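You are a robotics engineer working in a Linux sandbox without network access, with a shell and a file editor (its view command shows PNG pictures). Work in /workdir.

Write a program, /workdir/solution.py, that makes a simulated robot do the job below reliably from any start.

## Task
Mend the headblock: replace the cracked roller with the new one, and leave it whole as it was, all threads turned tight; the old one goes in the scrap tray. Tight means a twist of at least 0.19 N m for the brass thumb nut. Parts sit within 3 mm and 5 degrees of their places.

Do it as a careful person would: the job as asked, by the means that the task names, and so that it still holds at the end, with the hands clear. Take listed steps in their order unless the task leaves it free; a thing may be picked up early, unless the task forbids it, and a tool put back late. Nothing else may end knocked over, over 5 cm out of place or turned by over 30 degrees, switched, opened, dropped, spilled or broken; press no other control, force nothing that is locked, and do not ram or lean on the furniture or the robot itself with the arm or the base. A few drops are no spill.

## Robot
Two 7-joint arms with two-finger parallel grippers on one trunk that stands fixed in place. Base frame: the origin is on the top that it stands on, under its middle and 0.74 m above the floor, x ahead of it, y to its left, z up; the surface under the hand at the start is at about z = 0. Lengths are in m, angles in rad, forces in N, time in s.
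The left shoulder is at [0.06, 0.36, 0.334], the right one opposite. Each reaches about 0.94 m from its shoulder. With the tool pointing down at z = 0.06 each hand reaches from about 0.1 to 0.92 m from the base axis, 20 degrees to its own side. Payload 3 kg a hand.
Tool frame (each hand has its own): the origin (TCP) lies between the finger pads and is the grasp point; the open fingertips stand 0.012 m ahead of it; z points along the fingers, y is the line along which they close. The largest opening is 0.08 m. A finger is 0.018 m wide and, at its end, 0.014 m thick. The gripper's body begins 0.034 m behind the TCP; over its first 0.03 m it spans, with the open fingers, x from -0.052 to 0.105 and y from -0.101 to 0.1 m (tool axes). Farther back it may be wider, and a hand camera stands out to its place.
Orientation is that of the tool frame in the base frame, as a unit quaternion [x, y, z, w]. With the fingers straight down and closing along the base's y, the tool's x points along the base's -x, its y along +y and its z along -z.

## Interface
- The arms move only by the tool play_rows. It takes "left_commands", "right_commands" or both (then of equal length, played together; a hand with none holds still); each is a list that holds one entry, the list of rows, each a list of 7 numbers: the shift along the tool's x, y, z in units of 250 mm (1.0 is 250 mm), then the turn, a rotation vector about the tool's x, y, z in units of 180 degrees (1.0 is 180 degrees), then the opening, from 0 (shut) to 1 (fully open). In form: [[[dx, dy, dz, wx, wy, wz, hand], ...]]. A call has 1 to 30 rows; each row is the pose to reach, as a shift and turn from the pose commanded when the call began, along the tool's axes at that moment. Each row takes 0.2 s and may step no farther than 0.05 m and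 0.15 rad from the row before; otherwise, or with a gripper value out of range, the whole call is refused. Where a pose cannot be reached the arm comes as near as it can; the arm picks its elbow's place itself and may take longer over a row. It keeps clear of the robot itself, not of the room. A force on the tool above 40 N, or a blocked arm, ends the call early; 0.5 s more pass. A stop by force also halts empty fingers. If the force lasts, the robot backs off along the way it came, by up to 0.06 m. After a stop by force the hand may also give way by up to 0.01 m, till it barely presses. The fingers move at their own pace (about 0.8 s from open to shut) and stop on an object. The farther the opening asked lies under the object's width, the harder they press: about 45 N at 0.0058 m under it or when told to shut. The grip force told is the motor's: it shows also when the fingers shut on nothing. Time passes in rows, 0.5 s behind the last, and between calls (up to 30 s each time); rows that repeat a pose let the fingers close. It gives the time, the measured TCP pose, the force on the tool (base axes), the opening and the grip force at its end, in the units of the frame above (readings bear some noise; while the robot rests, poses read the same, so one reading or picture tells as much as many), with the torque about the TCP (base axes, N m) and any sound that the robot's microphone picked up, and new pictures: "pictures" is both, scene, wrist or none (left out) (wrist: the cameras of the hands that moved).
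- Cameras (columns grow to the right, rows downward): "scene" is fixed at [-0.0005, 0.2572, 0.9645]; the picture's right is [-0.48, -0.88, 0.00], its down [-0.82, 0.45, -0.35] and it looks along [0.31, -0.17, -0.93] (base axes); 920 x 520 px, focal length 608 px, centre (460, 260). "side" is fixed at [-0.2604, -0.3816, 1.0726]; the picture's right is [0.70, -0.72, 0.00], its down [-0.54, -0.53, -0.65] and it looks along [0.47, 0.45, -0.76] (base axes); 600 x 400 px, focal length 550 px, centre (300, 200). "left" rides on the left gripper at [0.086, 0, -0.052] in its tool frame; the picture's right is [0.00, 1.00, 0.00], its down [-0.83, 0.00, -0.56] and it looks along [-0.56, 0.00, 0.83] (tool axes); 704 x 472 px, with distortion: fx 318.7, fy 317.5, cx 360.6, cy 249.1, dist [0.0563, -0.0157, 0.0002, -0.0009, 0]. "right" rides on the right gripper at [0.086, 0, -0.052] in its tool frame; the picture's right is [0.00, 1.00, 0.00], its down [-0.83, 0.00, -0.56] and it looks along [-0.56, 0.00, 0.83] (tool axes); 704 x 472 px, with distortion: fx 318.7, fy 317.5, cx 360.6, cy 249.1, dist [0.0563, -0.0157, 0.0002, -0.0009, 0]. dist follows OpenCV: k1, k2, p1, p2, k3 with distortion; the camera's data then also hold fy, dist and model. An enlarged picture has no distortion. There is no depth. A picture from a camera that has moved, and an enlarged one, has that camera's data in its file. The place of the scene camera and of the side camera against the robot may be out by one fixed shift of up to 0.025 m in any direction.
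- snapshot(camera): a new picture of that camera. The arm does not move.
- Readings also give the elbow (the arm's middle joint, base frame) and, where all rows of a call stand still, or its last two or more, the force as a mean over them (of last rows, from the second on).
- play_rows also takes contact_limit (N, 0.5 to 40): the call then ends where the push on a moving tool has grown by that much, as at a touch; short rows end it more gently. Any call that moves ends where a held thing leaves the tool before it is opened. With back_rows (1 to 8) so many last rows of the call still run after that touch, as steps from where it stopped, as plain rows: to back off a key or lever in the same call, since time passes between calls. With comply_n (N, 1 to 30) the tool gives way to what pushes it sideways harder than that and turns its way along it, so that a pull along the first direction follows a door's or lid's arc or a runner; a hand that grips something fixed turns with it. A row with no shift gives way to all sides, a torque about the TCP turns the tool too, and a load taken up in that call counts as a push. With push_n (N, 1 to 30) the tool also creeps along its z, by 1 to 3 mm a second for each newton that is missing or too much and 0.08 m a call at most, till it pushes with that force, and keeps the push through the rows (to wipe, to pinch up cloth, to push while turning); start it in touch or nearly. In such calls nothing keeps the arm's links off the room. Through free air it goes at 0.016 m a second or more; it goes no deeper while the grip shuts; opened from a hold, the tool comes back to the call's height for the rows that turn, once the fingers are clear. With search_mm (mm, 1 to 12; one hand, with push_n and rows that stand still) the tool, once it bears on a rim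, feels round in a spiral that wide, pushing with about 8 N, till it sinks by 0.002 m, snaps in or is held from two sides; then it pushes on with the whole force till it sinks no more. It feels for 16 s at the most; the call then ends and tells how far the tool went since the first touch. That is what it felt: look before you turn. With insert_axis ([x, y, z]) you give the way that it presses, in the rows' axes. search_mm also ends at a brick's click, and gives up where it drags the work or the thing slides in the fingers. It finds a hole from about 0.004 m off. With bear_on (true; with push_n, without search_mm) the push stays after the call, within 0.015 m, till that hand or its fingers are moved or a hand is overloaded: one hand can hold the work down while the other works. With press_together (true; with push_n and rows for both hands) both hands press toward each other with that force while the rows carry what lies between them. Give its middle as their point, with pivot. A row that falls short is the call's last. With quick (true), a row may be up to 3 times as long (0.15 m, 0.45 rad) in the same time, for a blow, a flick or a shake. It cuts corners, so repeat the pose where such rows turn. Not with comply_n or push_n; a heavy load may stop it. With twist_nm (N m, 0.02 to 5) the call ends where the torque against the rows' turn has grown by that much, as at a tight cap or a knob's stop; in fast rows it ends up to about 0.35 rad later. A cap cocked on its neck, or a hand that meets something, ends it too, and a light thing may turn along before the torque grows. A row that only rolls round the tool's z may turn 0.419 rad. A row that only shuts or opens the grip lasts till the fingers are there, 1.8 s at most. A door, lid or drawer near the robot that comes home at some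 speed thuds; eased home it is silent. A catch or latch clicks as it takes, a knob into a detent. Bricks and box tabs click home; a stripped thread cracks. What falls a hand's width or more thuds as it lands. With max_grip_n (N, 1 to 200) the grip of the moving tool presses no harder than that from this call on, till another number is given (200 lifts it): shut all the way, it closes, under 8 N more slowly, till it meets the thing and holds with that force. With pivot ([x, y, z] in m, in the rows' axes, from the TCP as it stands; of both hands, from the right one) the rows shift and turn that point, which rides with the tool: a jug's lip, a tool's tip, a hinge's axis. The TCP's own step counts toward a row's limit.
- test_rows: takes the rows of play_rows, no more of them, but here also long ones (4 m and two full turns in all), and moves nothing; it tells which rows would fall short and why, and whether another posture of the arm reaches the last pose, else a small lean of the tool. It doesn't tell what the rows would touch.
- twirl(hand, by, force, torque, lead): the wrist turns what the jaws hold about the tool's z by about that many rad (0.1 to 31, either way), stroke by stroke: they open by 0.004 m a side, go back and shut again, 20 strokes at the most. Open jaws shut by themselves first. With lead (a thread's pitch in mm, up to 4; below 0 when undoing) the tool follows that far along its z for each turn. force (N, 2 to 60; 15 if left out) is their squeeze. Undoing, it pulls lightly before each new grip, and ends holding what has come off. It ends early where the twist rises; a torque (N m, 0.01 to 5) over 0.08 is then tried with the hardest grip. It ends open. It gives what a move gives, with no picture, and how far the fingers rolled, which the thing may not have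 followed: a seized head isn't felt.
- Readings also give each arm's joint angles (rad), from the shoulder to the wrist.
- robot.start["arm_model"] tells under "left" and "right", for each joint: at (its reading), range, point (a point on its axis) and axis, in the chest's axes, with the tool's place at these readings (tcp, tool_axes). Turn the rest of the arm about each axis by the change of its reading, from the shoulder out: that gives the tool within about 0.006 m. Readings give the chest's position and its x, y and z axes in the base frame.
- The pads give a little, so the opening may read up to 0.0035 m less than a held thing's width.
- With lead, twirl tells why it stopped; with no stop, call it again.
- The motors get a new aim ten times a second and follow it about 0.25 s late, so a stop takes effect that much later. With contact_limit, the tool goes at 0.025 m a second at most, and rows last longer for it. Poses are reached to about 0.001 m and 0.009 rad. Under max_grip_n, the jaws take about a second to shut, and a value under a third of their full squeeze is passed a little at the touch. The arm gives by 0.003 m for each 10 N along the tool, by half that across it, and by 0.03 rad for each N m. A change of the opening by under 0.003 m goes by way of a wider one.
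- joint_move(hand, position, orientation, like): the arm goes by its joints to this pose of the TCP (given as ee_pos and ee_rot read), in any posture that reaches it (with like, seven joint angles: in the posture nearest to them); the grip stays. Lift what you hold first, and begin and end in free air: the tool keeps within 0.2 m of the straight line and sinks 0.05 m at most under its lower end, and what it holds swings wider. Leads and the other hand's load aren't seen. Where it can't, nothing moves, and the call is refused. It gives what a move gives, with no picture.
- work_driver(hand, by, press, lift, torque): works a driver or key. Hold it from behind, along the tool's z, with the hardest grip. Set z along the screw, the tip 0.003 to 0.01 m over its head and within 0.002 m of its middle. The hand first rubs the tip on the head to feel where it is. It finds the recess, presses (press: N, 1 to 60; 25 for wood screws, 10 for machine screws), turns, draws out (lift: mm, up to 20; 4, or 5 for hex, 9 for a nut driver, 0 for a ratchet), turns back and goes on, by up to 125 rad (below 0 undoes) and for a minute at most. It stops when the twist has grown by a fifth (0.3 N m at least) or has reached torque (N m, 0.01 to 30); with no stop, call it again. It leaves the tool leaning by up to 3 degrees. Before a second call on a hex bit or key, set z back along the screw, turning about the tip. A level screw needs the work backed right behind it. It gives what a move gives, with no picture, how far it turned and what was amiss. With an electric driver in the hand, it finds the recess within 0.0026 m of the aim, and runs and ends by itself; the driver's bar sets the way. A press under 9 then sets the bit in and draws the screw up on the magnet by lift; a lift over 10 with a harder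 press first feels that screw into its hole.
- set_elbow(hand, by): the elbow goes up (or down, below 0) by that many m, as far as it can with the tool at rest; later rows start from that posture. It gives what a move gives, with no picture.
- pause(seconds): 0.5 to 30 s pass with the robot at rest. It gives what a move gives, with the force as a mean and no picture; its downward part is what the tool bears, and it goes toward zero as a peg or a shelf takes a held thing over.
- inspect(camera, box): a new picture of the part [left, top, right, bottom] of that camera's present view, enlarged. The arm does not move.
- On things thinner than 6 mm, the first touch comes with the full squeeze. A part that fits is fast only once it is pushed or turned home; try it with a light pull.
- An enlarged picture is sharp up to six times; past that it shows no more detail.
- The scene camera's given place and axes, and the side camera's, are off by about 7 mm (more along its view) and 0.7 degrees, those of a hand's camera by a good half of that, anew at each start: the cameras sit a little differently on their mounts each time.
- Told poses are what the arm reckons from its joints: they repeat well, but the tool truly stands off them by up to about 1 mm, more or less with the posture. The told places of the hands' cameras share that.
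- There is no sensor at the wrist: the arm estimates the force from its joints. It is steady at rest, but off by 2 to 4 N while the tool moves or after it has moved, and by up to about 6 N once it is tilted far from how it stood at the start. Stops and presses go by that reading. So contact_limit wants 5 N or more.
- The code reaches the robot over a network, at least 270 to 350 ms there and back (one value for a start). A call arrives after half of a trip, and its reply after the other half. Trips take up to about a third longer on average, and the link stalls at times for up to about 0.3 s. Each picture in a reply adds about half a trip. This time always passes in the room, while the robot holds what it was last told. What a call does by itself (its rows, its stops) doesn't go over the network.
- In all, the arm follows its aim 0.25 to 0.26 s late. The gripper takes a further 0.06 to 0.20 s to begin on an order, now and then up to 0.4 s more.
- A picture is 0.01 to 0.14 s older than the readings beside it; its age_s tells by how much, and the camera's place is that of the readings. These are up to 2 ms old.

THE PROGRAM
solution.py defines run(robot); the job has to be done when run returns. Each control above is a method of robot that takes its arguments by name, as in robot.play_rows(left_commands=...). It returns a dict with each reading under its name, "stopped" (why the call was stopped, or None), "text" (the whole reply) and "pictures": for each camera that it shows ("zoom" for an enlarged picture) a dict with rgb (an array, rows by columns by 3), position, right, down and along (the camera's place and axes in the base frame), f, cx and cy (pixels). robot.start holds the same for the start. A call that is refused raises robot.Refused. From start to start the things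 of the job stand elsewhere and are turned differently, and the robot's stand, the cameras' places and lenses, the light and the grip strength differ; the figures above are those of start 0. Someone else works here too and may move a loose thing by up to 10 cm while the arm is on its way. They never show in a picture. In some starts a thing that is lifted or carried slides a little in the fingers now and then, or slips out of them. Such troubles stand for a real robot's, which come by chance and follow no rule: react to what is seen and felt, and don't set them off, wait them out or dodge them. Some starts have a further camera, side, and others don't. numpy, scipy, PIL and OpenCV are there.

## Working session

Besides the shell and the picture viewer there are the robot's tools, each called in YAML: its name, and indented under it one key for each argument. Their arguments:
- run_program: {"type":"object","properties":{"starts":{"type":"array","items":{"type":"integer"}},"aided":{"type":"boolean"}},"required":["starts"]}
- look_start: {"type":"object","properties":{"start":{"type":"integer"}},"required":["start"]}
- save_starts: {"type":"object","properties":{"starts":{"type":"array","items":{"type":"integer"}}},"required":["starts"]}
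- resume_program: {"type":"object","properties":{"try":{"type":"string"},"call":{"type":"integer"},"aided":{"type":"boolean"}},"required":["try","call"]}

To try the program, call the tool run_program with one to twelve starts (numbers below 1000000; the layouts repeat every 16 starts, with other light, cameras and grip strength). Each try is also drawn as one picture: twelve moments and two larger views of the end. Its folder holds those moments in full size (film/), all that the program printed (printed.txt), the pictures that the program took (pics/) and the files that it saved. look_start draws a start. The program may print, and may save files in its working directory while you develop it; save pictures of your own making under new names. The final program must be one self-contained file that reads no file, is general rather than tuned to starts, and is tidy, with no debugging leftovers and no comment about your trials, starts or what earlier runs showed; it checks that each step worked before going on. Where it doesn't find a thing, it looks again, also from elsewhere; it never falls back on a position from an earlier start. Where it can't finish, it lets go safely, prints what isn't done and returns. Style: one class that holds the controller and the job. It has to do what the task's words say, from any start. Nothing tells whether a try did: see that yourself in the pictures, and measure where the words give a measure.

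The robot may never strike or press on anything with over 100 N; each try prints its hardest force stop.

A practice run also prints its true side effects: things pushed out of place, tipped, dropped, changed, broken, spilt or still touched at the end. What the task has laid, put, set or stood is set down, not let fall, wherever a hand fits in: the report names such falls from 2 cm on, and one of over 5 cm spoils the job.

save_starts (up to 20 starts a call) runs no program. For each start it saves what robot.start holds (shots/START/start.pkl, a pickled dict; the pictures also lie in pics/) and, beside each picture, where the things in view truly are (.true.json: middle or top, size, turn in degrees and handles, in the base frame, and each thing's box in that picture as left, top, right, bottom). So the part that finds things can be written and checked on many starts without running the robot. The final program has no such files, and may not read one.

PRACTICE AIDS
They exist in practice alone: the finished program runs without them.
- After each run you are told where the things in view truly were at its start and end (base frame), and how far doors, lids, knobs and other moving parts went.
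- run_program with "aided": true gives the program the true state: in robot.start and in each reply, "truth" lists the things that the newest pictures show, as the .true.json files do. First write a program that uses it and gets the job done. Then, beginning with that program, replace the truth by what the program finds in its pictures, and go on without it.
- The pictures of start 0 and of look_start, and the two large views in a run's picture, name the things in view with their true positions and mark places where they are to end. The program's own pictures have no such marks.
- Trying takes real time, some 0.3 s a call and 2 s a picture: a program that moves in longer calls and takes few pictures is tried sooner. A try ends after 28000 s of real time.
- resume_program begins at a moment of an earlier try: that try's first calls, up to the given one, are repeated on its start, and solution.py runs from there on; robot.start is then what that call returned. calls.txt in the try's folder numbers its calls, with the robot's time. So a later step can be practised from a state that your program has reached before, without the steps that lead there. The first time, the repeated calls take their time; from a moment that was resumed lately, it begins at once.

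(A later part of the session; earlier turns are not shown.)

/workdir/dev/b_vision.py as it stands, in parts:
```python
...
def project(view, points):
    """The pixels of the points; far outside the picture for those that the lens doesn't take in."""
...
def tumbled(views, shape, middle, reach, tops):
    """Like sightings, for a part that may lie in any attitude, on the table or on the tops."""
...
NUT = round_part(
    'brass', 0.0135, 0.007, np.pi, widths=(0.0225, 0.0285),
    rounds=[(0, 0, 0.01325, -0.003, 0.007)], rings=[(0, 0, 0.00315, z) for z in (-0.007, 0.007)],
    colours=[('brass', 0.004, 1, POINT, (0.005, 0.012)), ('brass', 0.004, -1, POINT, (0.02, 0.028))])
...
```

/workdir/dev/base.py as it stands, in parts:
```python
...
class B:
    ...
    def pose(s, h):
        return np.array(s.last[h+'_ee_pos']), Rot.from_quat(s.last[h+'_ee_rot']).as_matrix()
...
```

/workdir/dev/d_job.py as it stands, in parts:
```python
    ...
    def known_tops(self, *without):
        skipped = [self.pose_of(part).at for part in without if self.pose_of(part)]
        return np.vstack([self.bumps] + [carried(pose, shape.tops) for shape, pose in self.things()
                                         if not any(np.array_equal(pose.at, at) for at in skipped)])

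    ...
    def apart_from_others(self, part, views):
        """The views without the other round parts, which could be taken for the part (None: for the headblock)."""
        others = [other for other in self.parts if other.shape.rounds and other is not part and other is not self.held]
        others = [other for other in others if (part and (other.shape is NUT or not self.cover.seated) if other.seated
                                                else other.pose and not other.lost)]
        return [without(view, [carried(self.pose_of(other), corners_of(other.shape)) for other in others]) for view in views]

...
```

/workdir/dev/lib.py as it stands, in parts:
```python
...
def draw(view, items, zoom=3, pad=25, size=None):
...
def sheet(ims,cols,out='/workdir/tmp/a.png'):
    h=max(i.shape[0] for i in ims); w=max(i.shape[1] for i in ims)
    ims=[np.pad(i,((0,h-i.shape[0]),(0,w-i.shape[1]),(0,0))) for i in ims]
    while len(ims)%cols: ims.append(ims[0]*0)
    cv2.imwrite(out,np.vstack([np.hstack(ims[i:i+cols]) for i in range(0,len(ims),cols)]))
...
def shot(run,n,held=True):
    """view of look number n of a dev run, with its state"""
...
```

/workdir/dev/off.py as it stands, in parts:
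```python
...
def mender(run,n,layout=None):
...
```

```bash
cd /workdir; grep -v sight runs/054_start252/log.txt | grep -v regrip | tail -32 | cut -c1-330; echo; grep -v sight runs/054_start249/log.txt | sed -n '/STEP put the cover on/,/STEP do up the first/p' | cut -c1-300 | head -90
```

```text
374.6 plan 64 margin 0.028 room 0.015 [0.0996 0.1094 0.0188] yaw -120 lean 0.00
377.7 stop stopped in row 8 (right hand): the held thing left the tool; the commanded pose is now the measured one [0.1347 0.0955 0.0781] [0.0996 0.1094 0.0548] [ 0.9 -1.8 -0.5]
377.7 TROUBLE the nut slipped out of the fingers
379.1 STEP take off the second nut
389.6 look 25 [0.2798 0.0496 0.3601] [-0.6 -0.6]
393.9 look 26 [ 0.3    -0.1499  0.4207] [-0.6 -0.6]
396.9 look 27 [0.2992 0.1204 0.3998] [-0.6 -0.6]
396.9 block q 0.92 s 407 [0.2498 0.1221 0.0003] [-0.0513 -0.3851  0.2506] turn 0.09 
396.9 plan 0 margin 0.039 room 0.098 [0.135  0.0961 0.16  ] yaw 90 lean 0.00
401.7 look 28 [0.1348 0.0963 0.1598] [-0.6 -0.6]
401.7 plan 0 margin 0.039 room 0.108 [0.135  0.0961 0.16  ] yaw 170 lean 0.00
405.5 look 29 [0.1347 0.0962 0.1596] [-0.7 -0.6]
405.5 plan 0 margin 0.036 room 0.108 [0.135  0.0961 0.16  ] yaw 10 lean 0.00
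411.0 look 30 [0.1351 0.0966 0.1602] [-0.7 -0.6]
421.0 look 31 [0.2803 0.0504 0.3601] [-0.6 -0.6]
425.3 look 32 [ 0.3    -0.1498  0.4201] [-0.7 -0.6]
428.5 look 33 [0.3    0.1205 0.4004] [-0.7 -0.6]
428.5 block q 0.91 s 404 [0.2499 0.1225 0.0003] [0.0772 0.3697 0.2835] turn -0.01 
437.5 look 34 [0.2802 0.2004 0.3402] [-0.7 -0.6]
442.7 look 35 [0.3397 0.0494 0.36  ] [-0.7 -0.6]
448.6 look 36 [ 0.3197 -0.1801  0.3596] [-0.7 -0.6]
448.6 block q 0.81 s 427 [ 0.2501  0.1224 -0.    ] [ 0.1684 -0.0641 -0.0046] turn 0.09 
448.6 plan 0 margin 0.155 room 0.028 [ 0.5781 -0.502   0.16  ] yaw 10 lean 0.00
457.9 look 37 [ 0.579  -0.502   0.1608] [-0.7 -0.6]
457.9 plan 0 margin 0.155 room 0.028 [ 0.5781 -0.502   0.16  ] yaw 90 lean 0.00
461.6 look 38 [ 0.5784 -0.5019  0.1598] [-0.7 -0.6]
461.6 plan 0 margin 0.155 room 0.030 [ 0.5781 -0.502   0.16  ] yaw -70 lean 0.00
467.2 look 39 [ 0.5779 -0.5024  0.1598] [-0.7 -0.6]
480.1 look 40 [0.2802 0.0508 0.3587] [-0.7 -0.6]
484.4 look 41 [ 0.3001 -0.1506  0.4196] [-0.7 -0.6]
487.5 look 42 [0.3002 0.1203 0.3999] [-0.7 -0.6]
487.5 block q 0.90 s 402 [0.2499 0.1223 0.0001] [-0.1518 -0.1537  0.1217] turn -0.09 

665.8 STEP put the cover on
673.9 look 58 [0.2803 0.0499 0.36  ] [-0.1 -0.7]
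678.3 look 59 [ 0.2997 -0.1507  0.42  ] [-0.1 -0.7]
681.7 look 60 [0.3    0.1205 0.3994] [-0.1 -0.7]
681.7 plan 1 margin 0.036 room 0.028 [0.4404 0.2496 0.0137] yaw -60 lean 0.00
688.0 look 61 [0.4402 0.2505 0.1336] [-0.1 -0.7]
690.7 look 62 [0.4402 0.249  0.0539] [-0.1 -0.7]
690.7 fetch cover q 0.92 [0.4406 0.2491 0.0054] [ 0.1928  0.0864 -0.1084] 
695.3 lower gap 0.1 off [ 0.4 -0.1] [0.1 1.1 0.9]
697.0 shut 38 0.0497 36.5 [-0.2  0.7  1. ]
699.0 plan 2 margin 0.008 room 0.081 [0.2604 0.0386 0.12  ] yaw -73 lean 0.00
711.1 look 63 [0.2604 0.0382 0.1201] [-0.1 -0.7]
711.1 grip cover q 0.75 [-0.0118 -0.1275 -0.0335 -0.003  -0.1057  0.5515] w 0.0497 
711.1 block q 0.60 s 195 [0.1633 0.0105 0.0001] [-1.1391  0.0587  0.0853] turn -0.27 
711.1 TROUBLE the arm finds no way to the cover
714.5 plan 18 margin 0.014 room 0.014 [0.1799 0.2303 0.0179] yaw 90 lean 0.00
721.5 look 64 [0.1796 0.2307 0.0533] [-0.1 -0.7]
721.5 grip cover q 0.80 [-0.1952  0.0935 -0.1127  0.0002 -0.3986 -0.2294] w 0.0497 
726.0 stop stopped in row 10 (right hand): the force on the tool changed by as much as was asked; the commanded pose now lies on the row's line, as far along as the tool got [0.1799 0.231  0.0133] [0.18   0.2302 0.0098] [0.7 0.  0. ]
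726.0 lower gap -0.5 off [-0.1  0.8] [0.7 0.  0. ]
730.2 STEP put the cover on
735.9 look 65 [0.2797 0.0504 0.3602] [-0.1 -0.7]
740.4 look 66 [ 0.3007 -0.1498  0.42  ] [-0.1 -0.7]
743.7 look 67 [0.2987 0.1203 0.3998] [-0.1 -0.7]
743.7 block q 0.55 s 400 [0.1625 0.0095 0.    ] [-0.8002 -1.033   0.0269] turn 0.15 
753.6 HAND left
757.5 TROUBLE the arm finds no way to the cover
759.2 STEP put the cover on
763.7 look 68 [ 0.2803 -0.0499  0.3602] [-0.2  0.5]
768.2 look 69 [0.2995 0.1494 0.4196] [-0.2  0.4]
771.5 look 70 [ 0.3004 -0.1205  0.4003] [-0.2  0.4]
771.5 block q 0.57 s 410 [ 0.1635  0.0116 -0.0001] [ 1.064   2.0976 -0.1269] turn 0.50 
779.4 HAND right
782.4 plan 1 margin 0.013 room 0.009 [0.1799 0.2308 0.0135] yaw 90 lean 0.00
786.0 look 71 [0.1791 0.2312 0.1332] [-0.1 -0.7]
788.1 look 72 [0.1739 0.2312 0.054 ] [-0.1 -0.7]
788.1 fetch cover q 0.96 [0.1736 0.2311 0.0051] [-0.0068  0.0088 -0.3289] 
792.5 lower gap -0.5 off [ 0.1 -0.2] [-1.6  0.2  0.5]
794.2 shut 38 0.0497 35.4 [-1.1  0.1  0.8]
796.2 plan 2 margin 0.008 room 0.050 [0.2592 0.0408 0.12  ] yaw -73 lean 0.00
804.6 look 73 [0.2587 0.0403 0.1199] [-0.1 -0.7]
804.6 grip cover q 0.20 [-0.2758  0.0329 -3.5078  0.014  14.9347 -0.1501] w 0.0499 
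804.6 block q 0.19 s 60 [ 0.1624  0.0104 -0.0001] [-1.0962 -1.1347 -0.0822] turn -0.11 
804.6 TROUBLE the seat of the cover does not show
808.5 plan 62 margin 0.028 room 0.029 [0.44   0.2501 0.0177] yaw -90 lean -0.00
812.0 look 74 [0.4399 0.2505 0.0541] [-0.1 -0.7]
812.0 grip cover q 0.10 [ 0.7575 -0.0207  2.6803  0.0059 14.774  -0.0526] w 0.0498 
817.5 stop stopped in row 11 (right hand): the force on the tool changed by as much as was asked; the commanded pose now lies on the row's line, as far along as the tool got [0.4401 0.2494 0.0132] [0.44   0.2501 0.0097] [ 1.5 -1.  -0.1]
817.5 lower gap -0.5 off [ 0.1 -0.7] [ 1.5 -1.  -0.1]
821.6 STEP put the cover on
832.7 look 75 [0.2803 0.0501 0.3597] [-0.1 -0.7]
837.1 look 76 [ 0.2993 -0.1499  0.42  ] [-0.1 -0.7]
840.4 look 77 [0.2999 0.1202 0.3998] [-0.1 -0.7]
840.4 block q 0.55 s 404 [0.1625 0.0098 0.0001] [-1.0749 -1.8244  0.0951] turn -0.40 
840.4 plan 0 margin 0.145 room 0.015 [0.4401 0.2493 0.0135] yaw 90 lean 0.00
847.1 look 78 [0.4404 0.2489 0.1331] [-0.1 -0.7]
849.2 look 79 [0.4412 0.2497 0.0544] [-0.1 -0.7]
849.2 fetch cover q 0.94 [0.4409 0.2498 0.0053] [ 0.2629  0.0502 -0.1709] 
853.6 lower gap 0.2 off [ 0.4 -0.2] [-0.2 -0.1 -1.2]
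855.1 shut 38 0.0497 36.0 [ 1.2 -0.8 -0.5]
857.2 plan 0 margin 0.091 room 0.081 [0.2584 0.038  0.12  ] yaw 107 lean 0.00
861.3 look 80 [0.2589 0.0378 0.1197] [-0.1 -0.7]
861.3 grip cover q 0.75 [ 0.4717 -0.0498 -0.2849 -0.0024 -0.2561  0.3987] w 0.0497 
861.3 block q 0.56 s 170 [0.1636 0.0109 0.0003] [1.0982 1.169  0.3428] turn 0.22 
861.3 plan 0 margin -0.009 room 0.009 [0.1634 0.0112 0.0607] yaw 107 lean 0.00
864.3 look 81 [0.1636 0.011  0.1102] [-0.1 -0.7]
864.3 grip cover q 0.79 [ 0.0864 -0.043   0.1406  0.0155  0.1925  0.0668] w 0.0497 
864.3 block q 0.52 s 159 [0.1633 0.0112 0.0001] [-0.2953  0.2438  0.1095] turn 0.01 
868.4 stop stopped in row 6 (right hand): the force on the tool changed by as much as was asked; the commanded pose now lies on the row's line, as far along as the tool got [0.1639 0.0117 0.0763] [0.1631 0.0115 0.0569] [ 0.2 -0.6 -2. ]
868.4 lower gap 15.4 off [0.8 0.2] [ 0.2 -0.6 -2. ]
868.4 look 82 [0.1635 0.0117 0.0762] [-0.1 -0.7]
868.4 grip cover q 0.78 [ 0.0381  0.0097 -0.077   0.0128 -0.0043 -0.0048] w 0.0497 
872.8 stop stopped in row 2 (right hand): it sank and bears again, or is held from two sides; the commanded pose is now the measured one [0.1638 0.0109 0.0605] [0.163  0.0115 0.0763] [ 1.1 -0.9 -0.7]
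872.8 look 83 [0.1636 0.0111 0.0604] [-0.1 -0.7]
872.8 grip cover q 0.80 [-0.044   0.0304 -0.0334  0.0054  0.0763  0.0024] w 0.0495 
872.8 felt gap -0.3 [ 0.5679 -0.4292 -0.4239]
876.3 look 84 [0.1633 0.0112 0.1006] [-0.2 -0.7]
878.5 look 85 [0.1628 0.0108 0.1807] [-0.2 -0.7]
878.5 seated cover q 0.93 [-0.5997 -0.6219 -0.1441] tilt 1.4 
878.5 STEP do up the first nut
```

```bash
cd /workdir && grep -A400 "TROUBLE the nut slipped" runs/054_start252/log.txt | grep -E "sight \['NUT|look (28|30|33|36|39|42)" | cut -c1-420; cat > tmp/v1.py <<'E'
exec(open('dev/off.py').read())
ims=[]
for n in (28,29,30,31,32,33):
    v=shot('054_start252',n)
    im=(v.rgb[...,::-1]).astype(np.uint8).copy()
    c=project(v,np.array([[0.145,0.012,0.013]]))[0].astype(int)
    cv2.circle(im,tuple(int(x) for x in c),28,(255,0,255),1)
    ims.append(cv2.resize(im,None,fx=0.6,fy=0.6,interpolation=cv2.INTER_AREA))
for n in (63,73,74):
    v=shot('054_start249',n)
    ims.append(cv2.resize(v.rgb[...,::-1].astype(np.uint8),None,fx=0.6,fy=0.6,interpolation=cv2.INTER_AREA))
sheet(ims,3)
E
python3 tmp/v1.py; sed -n '/^# -* finding things by their colours/,$p' dev/b_vision.py | head -112
```

```text
401.7 look 28 [0.1348 0.0963 0.1598] [-0.6 -0.6]
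411.0 look 30 [0.1351 0.0966 0.1602] [-0.7 -0.6]
411.0 sight ['NUT'] | [0.145  0.0117 0.013 ] c0.88 q0.37 t89 | [0.2554 0.1364 0.0105] c0.32 q0.45 t124 | [0.2347 0.1362 0.0407] c0.21 q0.35 t124 | [0.2424 0.1629 0.0216] c0.22 q0.21 t65
428.5 look 33 [0.3    0.1205 0.4004] [-0.7 -0.6]
428.5 sight ['NUT'] | [0.5649 0.2914 0.0077] c0.92 q0.44 t0 | [0.1439 0.0062 0.0092] c0.65 q0.42 t0 | [ 0.575  -0.4903  0.0082] c0.74 q0.30 t0 | [ 0.0346 -0.4963  0.0114] c0.72 q0.29 t0
428.5 sight ['NUT'] | [0.5497 0.28   0.0333] c0.99 q0.82 t36 | [0.565  0.2936 0.008 ] c1.00 q0.82 t34 | [0.5453 0.2756 0.0406] c0.98 q0.82 t37 | [0.5398 0.2635 0.0619] c0.96 q0.74 t71
448.6 look 36 [ 0.3197 -0.1801  0.3596] [-0.7 -0.6]
448.6 sight ['NUT'] | [0.6031 0.2625 0.0103] c1.00 q0.50 t0 | [0.1435 0.0117 0.0045] c0.73 q0.30 t0 | [ 0.5757 -0.4957  0.0082] c0.67 q0.22 t0 | [ 0.1396 -0.486   0.0117] c0.38 q0.22 t0
448.6 sight ['NUT'] | [ 0.5789 -0.5027  0.0079] c0.84 q0.91 t126 | [0.6019 0.2615 0.0134] c1.00 q0.75 t45 | [0.5902 0.2574 0.0414] c0.86 q0.71 t101 | [0.5891 0.2633 0.0272] c1.00 q0.64 t132 | [0.1475 0.0125 0.0167] c0.91 q0.56 t105
467.2 look 39 [ 0.5779 -0.5024  0.1598] [-0.7 -0.6]
467.2 sight ['NUT'] | [ 0.4241 -0.5023  0.0183] c0.23 q0.43 t62 | [ 0.5382 -0.5018  0.0156] c0.30 q0.31 t78 | [ 0.5171 -0.5013  0.0143] c0.26 q0.29 t82
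487.5 look 42 [0.3002 0.1203 0.3999] [-0.7 -0.6]
487.5 sight ['NUT'] | [0.5652 0.292  0.0058] c0.92 q0.57 t0 | [0.1472 0.0145 0.0079] c0.65 q0.39 t0 | [ 0.5725 -0.49    0.0049] c0.75 q0.30 t0 | [ 0.0367 -0.4961  0.0112] c0.73 q0.15 t0
487.5 sight ['NUT'] | [ 0.034  -0.4995  0.0141] c0.89 q0.90 t121 | [0.5621 0.2911 0.0131] c1.00 q0.86 t36 | [0.5568 0.2863 0.0219] c0.99 q0.84 t36 | [0.5452 0.2754 0.041 ] c0.98 q0.81 t39 | [0.5396 0.2633 0.0624] c0.96 q0.72 t70
# ---------------------------------------------------------------- finding things by their colours

def overhead(views, shade, grid):
    """How much the views, on average, show the shade at the grid's points."""
    total, seen = 0, 0
    for view in views:
        pixels = project(view, grid)
        clear = sampled(view.clear, pixels)
        total, seen = total + clear * sampled(view.shades[shade], pixels), seen + clear
    return (total / np.maximum(seen, 1)).astype(np.float32)


def likely_poses(views, shape, middle, reach, yaws):
    """The upright poses at the middle's height, within reach of it, where the shape's colours show best."""
    cell = shape.cell
    radius = max(np.hypot(abs(x) + hx, abs(y) + hy) + ring[1] for _, _, _, (x, y, hx, hy), ring in shape.colours)
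    rim = int(np.ceil(radius / cell))
    xs, ys = (centre + cell * np.arange(-rim - int(far / cell), rim + int(far / cell) + 1)
              for centre, far in zip(middle, np.broadcast_to(reach, 2)))
    plane = np.stack([*np.meshgrid(xs, ys, indexing='ij'), np.full((len(xs), len(ys)), middle[2])], -1)
    maps = {(shade, z): overhead(views, shade, plane + z * UP) for shade, z in {patch[:2] for patch in shape.colours}}
    around = cell * np.stack(np.meshgrid(*[np.arange(-rim, rim + 1)] * 2, indexing='ij'), -1)
    scores = []
    for yaw in yaws:
        local, kernels = around @ spun(yaw)[:2, :2], dict.fromkeys(maps, 0)
        for shade, z, weight, (x, y, hx, hy), (inner, outer) in shape.colours:
            distance = np.linalg.norm(np.maximum(np.abs(local - [x, y]) - [hx, hy], 0), axis=2)
            region = (distance >= inner) & (distance <= outer)
            kernels[shade, z] = kernels[shade, z] + weight * region / region.sum()
        scores.append(sum(cv2.filter2D(maps[key], -1, kernels[key].astype(np.float32)) for key in maps))
    scores = np.array(scores)[:, rim:-rim, rim:-rim]
    peaks = np.argwhere((scores == ndimage.maximum_filter(scores, (5, 11, 11))) & (scores > 0.15))
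    peaks = sorted(peaks, key=lambda peak: -scores[tuple(peak)])[:4]
    return [(scores[turn, row, column], placed(plane[row + rim, column + rim], spun(yaws[turn])))
            for turn, row, column in peaks]


def sightings(views, shape, middle, reach, yaws, rise=0.0002):
    """The likely poses, fitted to the edges, best first; each has a merit from its colours and edges."""
    found = []
    for score, pose in likely_poses(views, shape, middle, reach, yaws):
        for turn in (0.1, 0.03):
            pose = refined(views, shape, pose, 1.5 * shape.cell, rise, turn * (len(yaws) > 1))
        pose.colour, pose.merit = score, score * pose.quality
        found.append(pose)
    return sorted(found, key=lambda pose: -pose.merit)


def right_side_up(views, shape, pose):
    """The pose or the one turned over, whichever suits the edges better. A roller is alike either way."""
    other = placed(pose.at + 0.004 * (shape is NUT) * pose.axes[:, 2], pose.axes @ turned([np.pi, 0, 0]))
    both = sorted((pose, other), key=tilt_of)
    if shape is NEW_ROLLER or shape is OLD_ROLLER:
        return both[0]
    span, turn, handicap = (0.006, 0.03, 0.85) if shape is COVER else (0.002, 0.0, 1.0)
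    upright, upturned = (refined(views, shape, pose, span, 0.002, turn, 0.03) for pose in both)
    return upturned if upturned.quality > handicap * upright.quality else upright


def is_borne(shape, pose, tops, slack):
    """Whether a part could rest at the pose: not sunk in the table, and not above all that is under it."""
    bottom = pose.at[2] - depth_of(shape, pose.axes)
    return -slack < bottom < tops[over(tops, shape, pose, slack), 2].max(initial=0) + slack


def tumbled(views, shape, middle, reach, tops):
    """Like sightings, for a part that may lie in any attitude, on the table or on the tops."""
    spots = [spot for height in np.arange(0, 0.075, 0.008)
             for spot in likely_poses(views, shape.blob, at_height(middle, shape.half[2] + height), reach, shape.yaws)]
    chosen = []
    for score, pose in sorted(spots, key=lambda spot: -spot[0]):
        if is_borne(shape, pose, tops, 0.018) and all(np.linalg.norm(pose.at - other.at) > 0.02 for _, other in chosen):
            chosen.append((score, pose))
    found, turn = [], 0.05 * (len(shape.yaws) > 1)
    for score, spot in chosen[:5]:
        poses = [refined(views, shape, placed(spot.at, spot.axes @ turned(tilt)), 0.006, 0.007, turn, shape.wobble)
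                 for tilt in shape.tilts]
        for keep, span, share in ((6, 0.004, 0.7), (2, 0.002, 0.3)):
            poses = [refined(views, shape, pose, span, span, share * turn, share * shape.wobble)
                     for pose in sorted(poses, key=lambda pose: -pose.quality)[:keep]]
        pose = max(poses, key=lambda pose: pose.quality)
        pose.colour, pose.merit = score, min(score, 0.6) / 0.6 * pose.quality
        found.append(pose)
    return sorted((pose for pose in found if is_borne(shape, pose, tops, 0.008)), key=lambda pose: -pose.merit)


# ---------------------------------------------------------------- the things
# Each shape has its origin in its middle (fixed things: on the table) and z up. Its edges are
# rounds (x, y, radius, low, high), rings (x, y, radius, z) and lines; its colours are patches
# (shade, z, weight, box, range of distance from the box); its tops are points to keep clear of.

def frame_lines(half_x, half_y, z, x=0.0, y=0.0, corner=0.0):
    return [((x - half_x + corner, y + side * half_y, z), (x + half_x - corner, y + side * half_y, z)) for side in (-1, 1)] \
        + [((x + side * half_x, y - half_y + corner, z), (x + side * half_x, y + half_y - corner, z)) for side in (-1, 1)]


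def slab(half_x, half_y, z, x=0.0, y=0.0):
    xs, ys = (np.linspace(-half, half, int(half / 0.005) + 2) for half in (half_x, half_y))
    return np.array([(x + along, y + across, z) for along in xs for across in ys])


def disc(radius, z, x=0.0, y=0.0):
    return np.array([(x, y, z) + radius * heading(angle) for angle in np.linspace(0, 2 * np.pi, int(800 * radius) + 5)])


def shaped(cell=0.002, rounds=(), rings=(), lines=(), skirts=(), underside=None, **more):
    return SimpleNamespace(cell=cell, rounds=rounds, rings=rings, lines=lines, skirts=skirts, underside=underside, **more)


def tray_shape(shade, half_x, half_y, height):
    box = (0, 0, half_x - 0.008, half_y - 0.008)
    rim = [np.linspace(start, end, 15) for start, end in frame_lines(half_x - 0.002, half_y - 0.002, height)]
```

View /workdir/tmp/a.png

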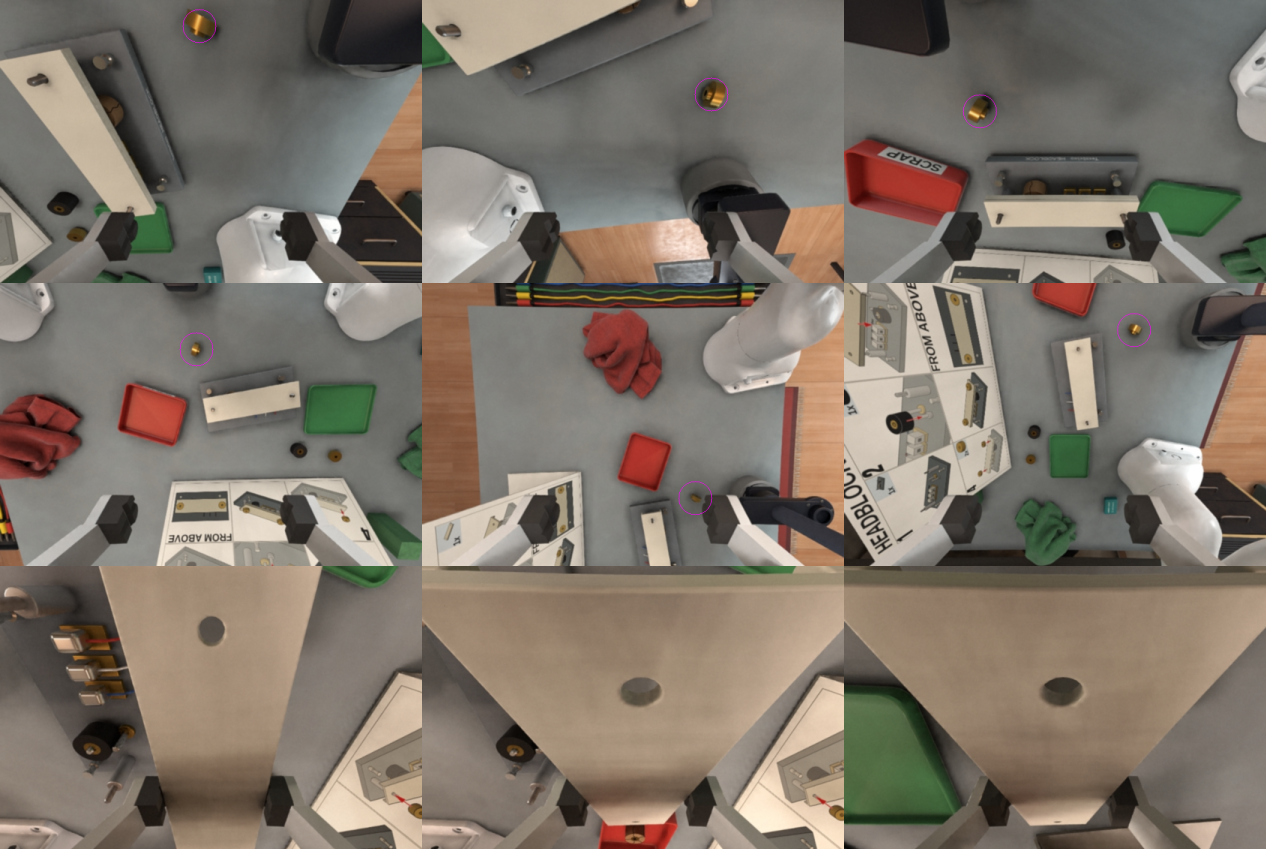

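```bash
cd /workdir && grep -n "^NUT = " -A12 dev/b_vision.py; grep -n "^COVER = " -A14 dev/b_vision.py; grep -n "def round_part" -A22 dev/b_vision.py; cat > tmp/v1.py <<'E'
exec(open('dev/off.py').read())
run='054_start252'
m=mender(run,30); views=[shot(run,n) for n in (28,29,30)]
part=m.nuts[1]
t=time.time()
found=tumbled(m.apart_from_others(part,views),NUT,part.pose.at,0.15,m.known_tops(part))
print(time.time()-t,[(f.at,round(f.quality,2),round(f.colour,2)) for f in found])
best=max(found,key=lambda p:p.merit)
ims=[draw(v,[(NUT,best)],pad=15,size=400) for v in views]
for v in views:
    f=tumbled([v],NUT,best.at,0.02,m.known_tops(part))
    b=max(f,key=lambda p:p.quality); print(b.at,b.quality,b.axes[:,2]); ims.append(draw(v,[(NUT,b)],pad=15,size=400))
print(best.axes[:,2])
sheet(ims,3)
E
python3 tmp/v1.py
```

```text
405:NUT = round_part(
406-    'brass', 0.0135, 0.007, np.pi, widths=(0.0225, 0.0285),
407-    rounds=[(0, 0, 0.01325, -0.003, 0.007)], rings=[(0, 0, 0.00315, z) for z in (-0.007, 0.007)],
408-    colours=[('brass', 0.004, 1, POINT, (0.005, 0.012)), ('brass', 0.004, -1, POINT, (0.02, 0.028))])
409-NEW_ROLLER, OLD_ROLLER = roller_shape('dark'), roller_shape('brown')
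410-COVER = shaped(
411-    0.004, lines=frame_lines(0.094, 0.025, 0.0055), skirts=frame_lines(0.094, 0.025, -0.0055)[:2],
412-    rings=[(x, y, 0.0038, 0.0055) for x, y, _ in STUDS],
413-    colours=[('cream', 0.0055, 1, (0, 0, 0.085, 0.016), (0, 0.003)), ('cream', 0.0055, -1, (0, 0, 0.085, 0.016), (0.02, 0.032))],
414-    tops=slab(0.094, 0.025, 0.0055), half=(0.094, 0.025, 0.0055), widths=(0.046, 0.053), wobble=0.07,
415-    yaws=np.radians(np.arange(0, 180, 5)), tilts=[(x, y, 0) for x in (-0.25, 0, 0.25) for y in np.linspace(-0.39, 0.39, 7)])
416-COVER.blob = COVER
417-COVER.underside = shaped(
410:COVER = shaped(
411-    0.004, lines=frame_lines(0.094, 0.025, 0.0055), skirts=frame_lines(0.094, 0.025, -0.0055)[:2],
412-    rings=[(x, y, 0.0038, 0.0055) for x, y, _ in STUDS],
413-    colours=[('cream', 0.0055, 1, (0, 0, 0.085, 0.016), (0, 0.003)), ('cream', 0.0055, -1, (0, 0, 0.085, 0.016), (0.02, 0.032))],
414-    tops=slab(0.094, 0.025, 0.0055), half=(0.094, 0.025, 0.0055), widths=(0.046, 0.053), wobble=0.07,
415-    yaws=np.radians(np.arange(0, 180, 5)), tilts=[(x, y, 0) for x in (-0.25, 0, 0.25) for y in np.linspace(-0.39, 0.39, 7)])
416-COVER.blob = COVER
417-COVER.underside = shaped(
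418-    lines=frame_lines(0.094, 0.025, -0.0055)[:2] + frame_lines(0.094, 0.022, -0.0055)[:2] + frame_lines(0.094, 0.022, 0.0025)[2:]
419-    + [side for x, y, _ in STUDS for side in pairwise(disc(0.0038, 0.0025, x, y))],
420-    skirts=frame_lines(0.094, 0.025, 0.0055)[:2])
421-STUD = shaped(rounds=[(0, 0, 0.0029, 0.059, 0.069)], rings=[(0, 0, 0.002, 0.07)])
422-BLOCK = shaped(
423-    0.003, rings=[(x, y, 0.007, 0.054) for x, y, _ in STUDS] + [(x, y, 0.002, 0.07) for x, y, _ in STUDS]
424-    + [(0.08, -0.036, 0.005, 0.038), (-0.07, -0.036, 0.005, 0.038), (0.036, 0.0095, 0.0076, 0.022)],
371:def round_part(shade, radius, half_height, steepest, **more):
372-    tilts = [tilt * heading(way) for tilt in np.arange(0, steepest + 0.1, np.pi / 6)
373-             for way in np.linspace(0, 2 * np.pi, max(1, round(12 * np.sin(tilt))), endpoint=False)]
374-    blob = shaped(colours=[(shade, 0.0, 1, POINT, (0, 0.75 * radius)), (shade, 0.0, -1, POINT, (1.6 * radius, 2.1 * radius))])
375-    return shaped(tops=disc(radius, half_height), half=(radius, radius, half_height),
376-                  blob=blob, yaws=(0.0,), tilts=tilts, wobble=0.27, **more)
377-
378-
379-def roller_shape(shade):
380-    return round_part(
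381-        shade, 0.016, 0.01, np.pi / 2, widths=(0.028, 0.034), rounds=[(0, 0, 0.016, -0.01, 0.01)],
382-        rings=[(0, 0, radius, z) for radius in (0.003, 0.007) for z in (-0.0102, 0.0102)],
383-        colours=[('brass', 0.01, 0.6, POINT, (0.003, 0.0065)), ('brass', 0.01, -0.6, POINT, (0.01, 0.016)),
384-                 (shade, 0.01, 0.6, POINT, (0.009, 0.014)), (shade, 0.0, -0.4, POINT, (0.03, 0.04))])
385-
386-
387-def closed_block(nuts):
388-    """The headblock with its cover on, and with the given nuts: the middle of each, or None where it is off."""
389-    on = [nut for nut in nuts if nut is not None]
390-    off = [stud for stud, nut in zip(STUDS, nuts) if nut is None]
391-    return shaped(
392-        0.004, lines=frame_lines(0.094, 0.025, 0.058), skirts=frame_lines(0.094, 0.025, 0.047)[:2],
393-        rounds=[(x, y, 0.01325, z - 0.003, z + 0.007) for x, y, z in on] + [(x, y, 0.0029, 0.059, 0.069) for x, y, _ in off],
4.452014446258545 [(array([0.145 , 0.0117, 0.013 ]), np.float64(0.37), np.float32(0.88)), (array([0.2554, 0.1364, 0.0105]), np.float64(0.45), np.float32(0.32)), (array([0.2347, 0.1362, 0.0407]), np.float64(0.35), np.float32(0.21)), (array([0.2424, 0.1629, 0.0216]), np.float64(0.21), np.float32(0.22))]
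[0.1437 0.0091 0.0129] 0.47046894809734896 [0.4536 0.8866 0.0899]
[0.1435 0.008  0.0131] 0.6378418251087791 [ 0.0564  0.6331 -0.772 ]
[0.1452 0.0102 0.0118] 0.5955627751939091 [-0.4748 -0.8773  0.0695]
[-0.4976 -0.8673  0.0135]
```

View /workdir/tmp/a.png

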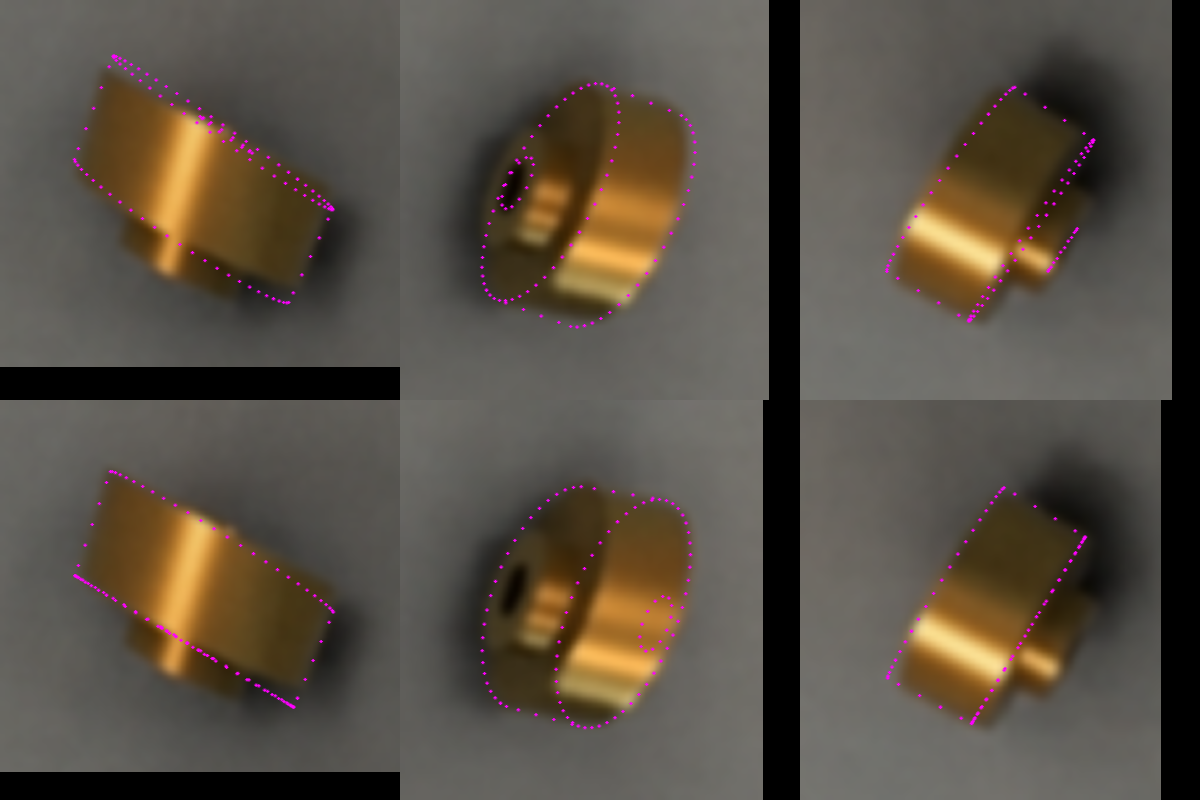

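```bash
cd /workdir && sed -n 56,217p dev/b_vision.py
```

```text
    values = cv2.remap(image, grid, None, cv2.INTER_LINEAR)
    return values if pixels.ndim == 3 else values[0]


def hide(view, points, border=4):
    """Marks what lies behind the hull of the points as not seen."""
    pixels = project(view, points)
    pixels = pixels[pixels[:, 0] > -999]
    if len(pixels) > 2:
        hull = cv2.convexHull(np.round(pixels).astype(np.int32))
        cv2.fillConvexPoly(view.clear, hull, 0)
        cv2.polylines(view.clear, [hull], True, 0, 2 * border)


def without(view, hulls):
    """A copy of the view in which the things with these corners don't show."""
    view = SimpleNamespace(**{**vars(view), 'clear': view.clear.copy()})
    for corners in hulls:
        hide(view, corners, 1)
    return view


def carried(pose, points):
    return np.asarray(points) @ pose.axes.T + pose.at


# ---------------------------------------------------------------- fitting shapes to the edges in pictures

def edges_of(shape, eye):
    """Points and directions of the edges that show from the eye, in the shape's own frame."""
    shape = shape.underside if eye[2] < 0 and shape.underside else shape
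    points, directions = [], []

    def spacing(point):
        return np.linalg.norm(point - eye) / 130

    def arc(middle, radius, start, end):
        count = int(np.ceil(radius * (end - start) / spacing(middle))) + 1
        angles = start + (end - start) * (np.arange(count) + 0.5) / count
        outward = np.stack([np.cos(angles), np.sin(angles), 0 * angles], 1)
        points.append(middle + radius * outward)
        directions.append(np.cross(UP, outward))

    def line(start, end):
        length = np.linalg.norm(end - start)
        count = int(length / (1.5 * spacing((start + end) / 2))) + 1
        points.append(start + np.outer((np.arange(count) + 0.5) / count, end - start))
        directions.append(np.tile((end - start) / length, (count, 1)))

    for x, y, radius, low, high in shape.rounds:
        toward = np.arctan2(eye[1] - y, eye[0] - x)
        half = np.arccos(radius / max(radius, np.hypot(eye[0] - x, eye[1] - y)))
        for z, whole in ((low, eye[2] < low), (high, eye[2] > high)):
            if whole or half > 0.5:
                arc(np.array([x, y, z]), radius, toward - (np.pi if whole else half), toward + (np.pi if whole else half))
        if half > 0.5:
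            for side in (toward - half, toward + half):
                line(np.array([x, y, low]) + radius * heading(side), np.array([x, y, high]) + radius * heading(side))
    for x, y, radius, z in shape.rings:
        if eye[2] / z > 1:
            arc(np.array([x, y, z]), radius, 0, 2 * np.pi)
    for start, end in shape.lines:
        line(np.array(start), np.array(end))
    for start, end in shape.skirts:
        outward = at_height(np.add(start, end) / 2, 0)
        if (eye - start) @ outward > 0:
            line(np.array(start), np.array(end))
    return np.vstack(points), np.vstack(directions)


def probe(view, shape, pose, reach):
    """The contrast across the shape's edges within reach pixels, and how each edge moves with the pose and mount."""
    eye = eye_of(view)
    points, directions = edges_of(shape, (eye.at - pose.at) @ pose.axes)
    points, directions = carried(pose, points), directions @ pose.axes.T
    pixels = project(view, points)
    inside = sampled(view.clear, pixels) > 0.99
    inside &= (pixels > 4).all(1) & (pixels < np.array(view.clear.shape[::-1]) - 5).all(1)
    if inside.sum() < 6:
        return None
    points, directions, pixels = points[inside], directions[inside], pixels[inside]
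    rates = np.stack([project(view, points + 1e-5 * axis) - pixels for axis in np.eye(3)], 2) / 1e-5
    along = (rates @ directions[..., None])[..., 0]
    along /= np.linalg.norm(along, axis=1, keepdims=True) + 1e-9
    across = along[:, ::-1] * [1, -1]
    rate = (across[:, None] @ rates)[:, 0]
    strip = pixels[:, None] + np.arange(-reach - 1, reach + 2)[:, None] * across[:, None]
    before, middle, after = (sampled(view.rgb, strip + side * along[:, None]) for side in (-1, 0, 1))
    colours = before + middle + after
    change = np.linalg.norm(colours[:, 2:] - colours[:, :-2], axis=2) / 3
    sideways = np.linalg.norm(after - before, axis=2)[:, 1:-1]
    contrast = np.maximum(change - sideways, 0) / (np.linalg.norm(middle, axis=2).mean(1, keepdims=True) + 60)
    return SimpleNamespace(
        change=change, contrast=contrast * sampled(view.clear, strip[:, 1:-1]),
        by_pose=np.hstack([rate, np.cross(points - pose.at, rate)]),
        by_mount=-np.hstack([np.cross(points - eye.at, rate) @ eye.axes, rate @ eye.axes]))


def firmness(contrast):
    return contrast / (contrast + 0.06)


def nudged(pose, change):
    return placed(pose.at + change[:3], turned(change[3:]) @ pose.axes)


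def gap_between(first, second):
    return np.concatenate([second.at - first.at, first.axes @ turn_between(first.axes, second.axes)])


def sweep(views, shape, pose, spans, frame=np.eye(3), reach=18):
    """The pose within the spans (three shifts, three turns) at which the shape's edges meet most contrast."""
    probes = [found for found in (probe(view, shape, pose, reach) for view in views) if found]
    if not probes:
        return pose
    rates, firm = np.vstack([p.by_pose for p in probes]), firmness(np.vstack([p.contrast for p in probes]))
    best, dice = np.zeros(6), np.random.default_rng(0)
    for scale in (1.0, 0.35, 0.12):
        tries = best + scale * dice.uniform(-1, 1, (1200, 6)) * spans @ np.kron(np.eye(2), frame.T)
        tries[0] = best
        offsets = np.round(tries @ rates.T).astype(int)
        scores = firm[np.arange(len(firm)), np.clip(offsets + reach, 0, 2 * reach)] * (np.abs(offsets) <= reach)
        best = tries[scores.sum(1).argmax()]
    return nudged(pose, best)


def matched(found):
    """For each probed edge, how many pixels off the likeliest edge in the picture is, and its weight."""
    reach = found.change.shape[1] // 2
    before, peak, after = found.change[:, :-2], found.change[:, 1:-1], found.change[:, 2:]
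    offsets = np.arange(1 - reach, reach) + 0.5 * (before - after) / np.minimum(before - 2 * peak + after, -1e-6)
    firm = firmness(found.contrast[:, 1:-1]) * ((peak >= before) & (peak > after))
    choice = np.arange(len(firm)), (firm / (1 + (np.clip(offsets, -9, 9) / 2) ** 2)).argmax(1)
    return np.clip(offsets[choice], -reach, reach), firm[choice]


def fit(views, shape, pose, spreads, frame=np.eye(3), rounds=4):
    """The pose that lays the shape's edges on those in the pictures, with the number (support) and the share
    (quality) of edges that agree. The spreads tell how far it may stray: three shifts and three turns in the frame."""
    basis = np.kron(np.eye(2), frame) * spreads
    away, support, quality = np.zeros(6), 0.0, 0.0
    for _ in range(rounds):
        probes = [found for found in (probe(view, shape, pose, 4) for view in views) if found]
        if not probes:
            break
        offsets, firm = np.hstack([matched(found) for found in probes])
        rates, step = np.vstack([found.by_pose for found in probes]) @ basis, np.zeros(6)
        for _ in range(5):
            weights = firm / (1 + ((offsets - rates @ step) / 0.6) ** 2) ** 2
            step = np.linalg.solve(rates.T * weights @ rates + np.eye(6), rates.T * weights @ offsets - away)
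        away, pose = away + step, nudged(pose, basis @ step)
        support = np.sum((np.abs(offsets - rates @ step) < 1) * ramp(firm, 0.2, 0.5))
        quality = support / max(len(firm), 30)
    return SimpleNamespace(at=pose.at, axes=pose.axes, support=support, quality=quality)


def refined(views, shape, pose, span, rise=0.0002, turn=0.0, tilt=0.0):
    """The pose near the given one that suits the edges best."""
    near = sweep(views, shape, pose, (span, span, rise, tilt, tilt, turn))
    return fit(views, shape, near, (0.003, 0.003, rise, tilt, tilt, turn))
```

```bash
cd /workdir && grep -H -B1 " fallen nut" runs/*/log.txt | grep -v "^--" | sed 's#runs/##; s#/log.txt##' | awk '{print}' | grep sight | sed -E 's/\[ ?-?[0-9. -]+\]//g' | cut -c1-150 | grep -vE "^[^|]*\| +c[0-9.]+ q[0-9.]+ t[0-9] " | head -50; grep -H "fetch nut" runs/0[3-5]*/log.txt | awk '$5<0.62' | cut -c1-130 | tail -30
```

```text
035_start200-368.1 sight ['NUT'] |  c0.97 q0.88 t30 |  c0.41 q0.39 t27 |  c0.36 q0.23 t97 |  c0.30 q0.24 t32 |  c0.28 q0.25 t60
035_start200-401.4 sight ['NUT'] |  c0.97 q0.89 t30 |  c0.41 q0.34 t31 |  c0.29 q0.30 t110 |  c0.31 q0.23 t71
040_start124-412.9 sight ['NUT'] |  c1.00 q0.98 t180 |  c0.52 q0.57 t75 |  c0.72 q0.38 t89 |  c0.58 q0.37 t133 |  c0.45 q0.31 t126
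044_start231-1053.2 sight ['NUT'] |  c0.99 q0.95 t179 |  c0.28 q0.30 t64
044_start231-1109.5 sight ['NUT'] |  c0.97 q0.44 t166 |  c0.37 q0.53 t70 |  c0.31 q0.48 t110 |  c0.29 q0.38 t96 |  c0.29 q0.22 t38
044_start231-1200.2 sight ['NUT'] |  c1.00 q0.98 t180 |  c0.47 q0.53 t61 |  c0.46 q0.52 t61 |  c0.47 q0.39 t61
044_start231-1395.2 sight ['NUT'] |  c0.46 q0.57 t62 |  c0.49 q0.48 t114 |  c0.41 q0.53 t62 |  c0.37 q0.41 t135
045_start231-1056.0 sight ['NUT'] |  c0.99 q0.93 t180 |  c0.28 q0.29 t63
045_start231-1137.2 sight ['NUT'] |  c0.91 q0.90 t3
046_start124-587.3 sight ['NUT'] |  c0.99 q0.94 t179 |  c0.15 q0.15 t36
046_start124-666.4 sight ['NUT'] |  c1.00 q0.96 t179 |  c0.61 q0.69 t74 |  c0.68 q0.68 t74 |  c0.74 q0.34 t98 |  c0.63 q0.26 t130
046_start124-721.7 sight ['NUT'] |  c1.00 q0.98 t180
047_start124-490.1 sight ['NUT'] |  c0.94 q0.96 t180 |  c0.44 q0.43 t138 |  c0.46 q0.26 t177
047_start124-530.4 sight ['NUT'] |  c0.94 q0.96 t180 |  c0.72 q0.66 t145 |  c0.64 q0.33 t92 |  c0.48 q0.32 t161 |  c0.16 q0.58 t130
047_start124-575.2 sight ['NUT'] |  c0.94 q0.95 t180 |  c0.68 q0.67 t29 |  c0.68 q0.46 t159 |  c0.64 q0.41 t93 |  c0.16 q0.53 t146
047_start124-617.0 sight ['NUT'] |  c0.94 q0.96 t180 |  c0.73 q0.52 t153 |  c0.65 q0.40 t87 |  c0.48 q0.28 t125
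047_start124-661.9 sight ['NUT'] |  c0.93 q0.95 t180 |  c0.73 q0.56 t131 |  c0.68 q0.48 t164 |  c0.65 q0.41 t92
047_start124-703.9 sight ['NUT'] |  c0.94 q0.96 t180 |  c0.72 q0.54 t75 |  c0.64 q0.47 t134 |  c0.46 q0.28 t54
047_start124-744.4 sight ['NUT'] |  c0.94 q0.95 t180 |  c0.69 q0.67 t145 |  c0.75 q0.67 t145 |  c0.64 q0.36 t88 |  c0.47 q0.27 t36
047_start124-785.9 sight ['NUT'] |  c0.94 q0.95 t180 |  c0.68 q0.95 t180 |  c0.75 q0.67 t29 |  c0.64 q0.39 t39
048_start227-217.2 sight ['NUT'] |  c0.98 q0.95 t179 |  c0.63 q0.49 t127 |  c0.69 q0.46 t37 |  c0.46 q0.30 t52 |  c0.39 q0.28 t136
048_start227-329.8 sight ['NUT'] |  c1.00 q0.96 t180 |  c0.78 q0.46 t115 |  c0.88 q0.46 t129 |  c0.72 q0.39 t67 |  c0.75 q0.33 t165
048_start227-425.7 sight ['NUT'] |  c1.00 q0.97 t180 |  c0.47 q0.45 t102 |  c0.74 q0.35 t2 |  c0.51 q0.35 t134 |  c0.51 q0.33 t13
052_start240-703.5 sight ['NUT'] |  c0.85 q0.75 t179 |  c0.46 q0.63 t161 |  c0.62 q0.31 t138 |  c0.54 q0.24 t146
052_start244-782.0 sight ['NUT'] |  c0.98 q0.92 t38 |  c0.47 q0.41 t126 |  c0.41 q0.31 t26 |  c0.43 q0.29 t125 |  c0.30 q0.24 t101
runs/048_start222/log.txt:498.9 fetch nut q 0.38 [ 0.2011 -0.0291  0.0062] [ 0.2395  0.2783 -0.7879] 
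runs/052_start244/log.txt:727.5 fetch nut q 0.33 [0.3437 0.0656 0.0696] [ 0.0045 -3.3413 -1.2106] 
runs/052_start244/log.txt:732.3 fetch nut q 0.31 [0.3439 0.0659 0.0701] [ 0.3575 -3.334  -0.709 ] 
runs/052_start244/log.txt:737.3 fetch nut q 0.29 [0.3438 0.0657 0.0696] [ 0.2583 -3.4532 -1.1907] 
runs/052_start244/log.txt:742.4 fetch nut q 0.28 [0.3438 0.0655 0.07  ] [ 0.233  -3.2669 -0.7723] 
runs/052_start244/log.txt:747.5 fetch nut q 0.27 [0.3442 0.0662 0.0709] [ 0.3277 -0.5083  0.115 ] 
runs/052_start244/log.txt:808.5 fetch nut q 0.35 [0.3383 0.0472 0.0705] [-0.0653  0.4932 -2.3157] 
```

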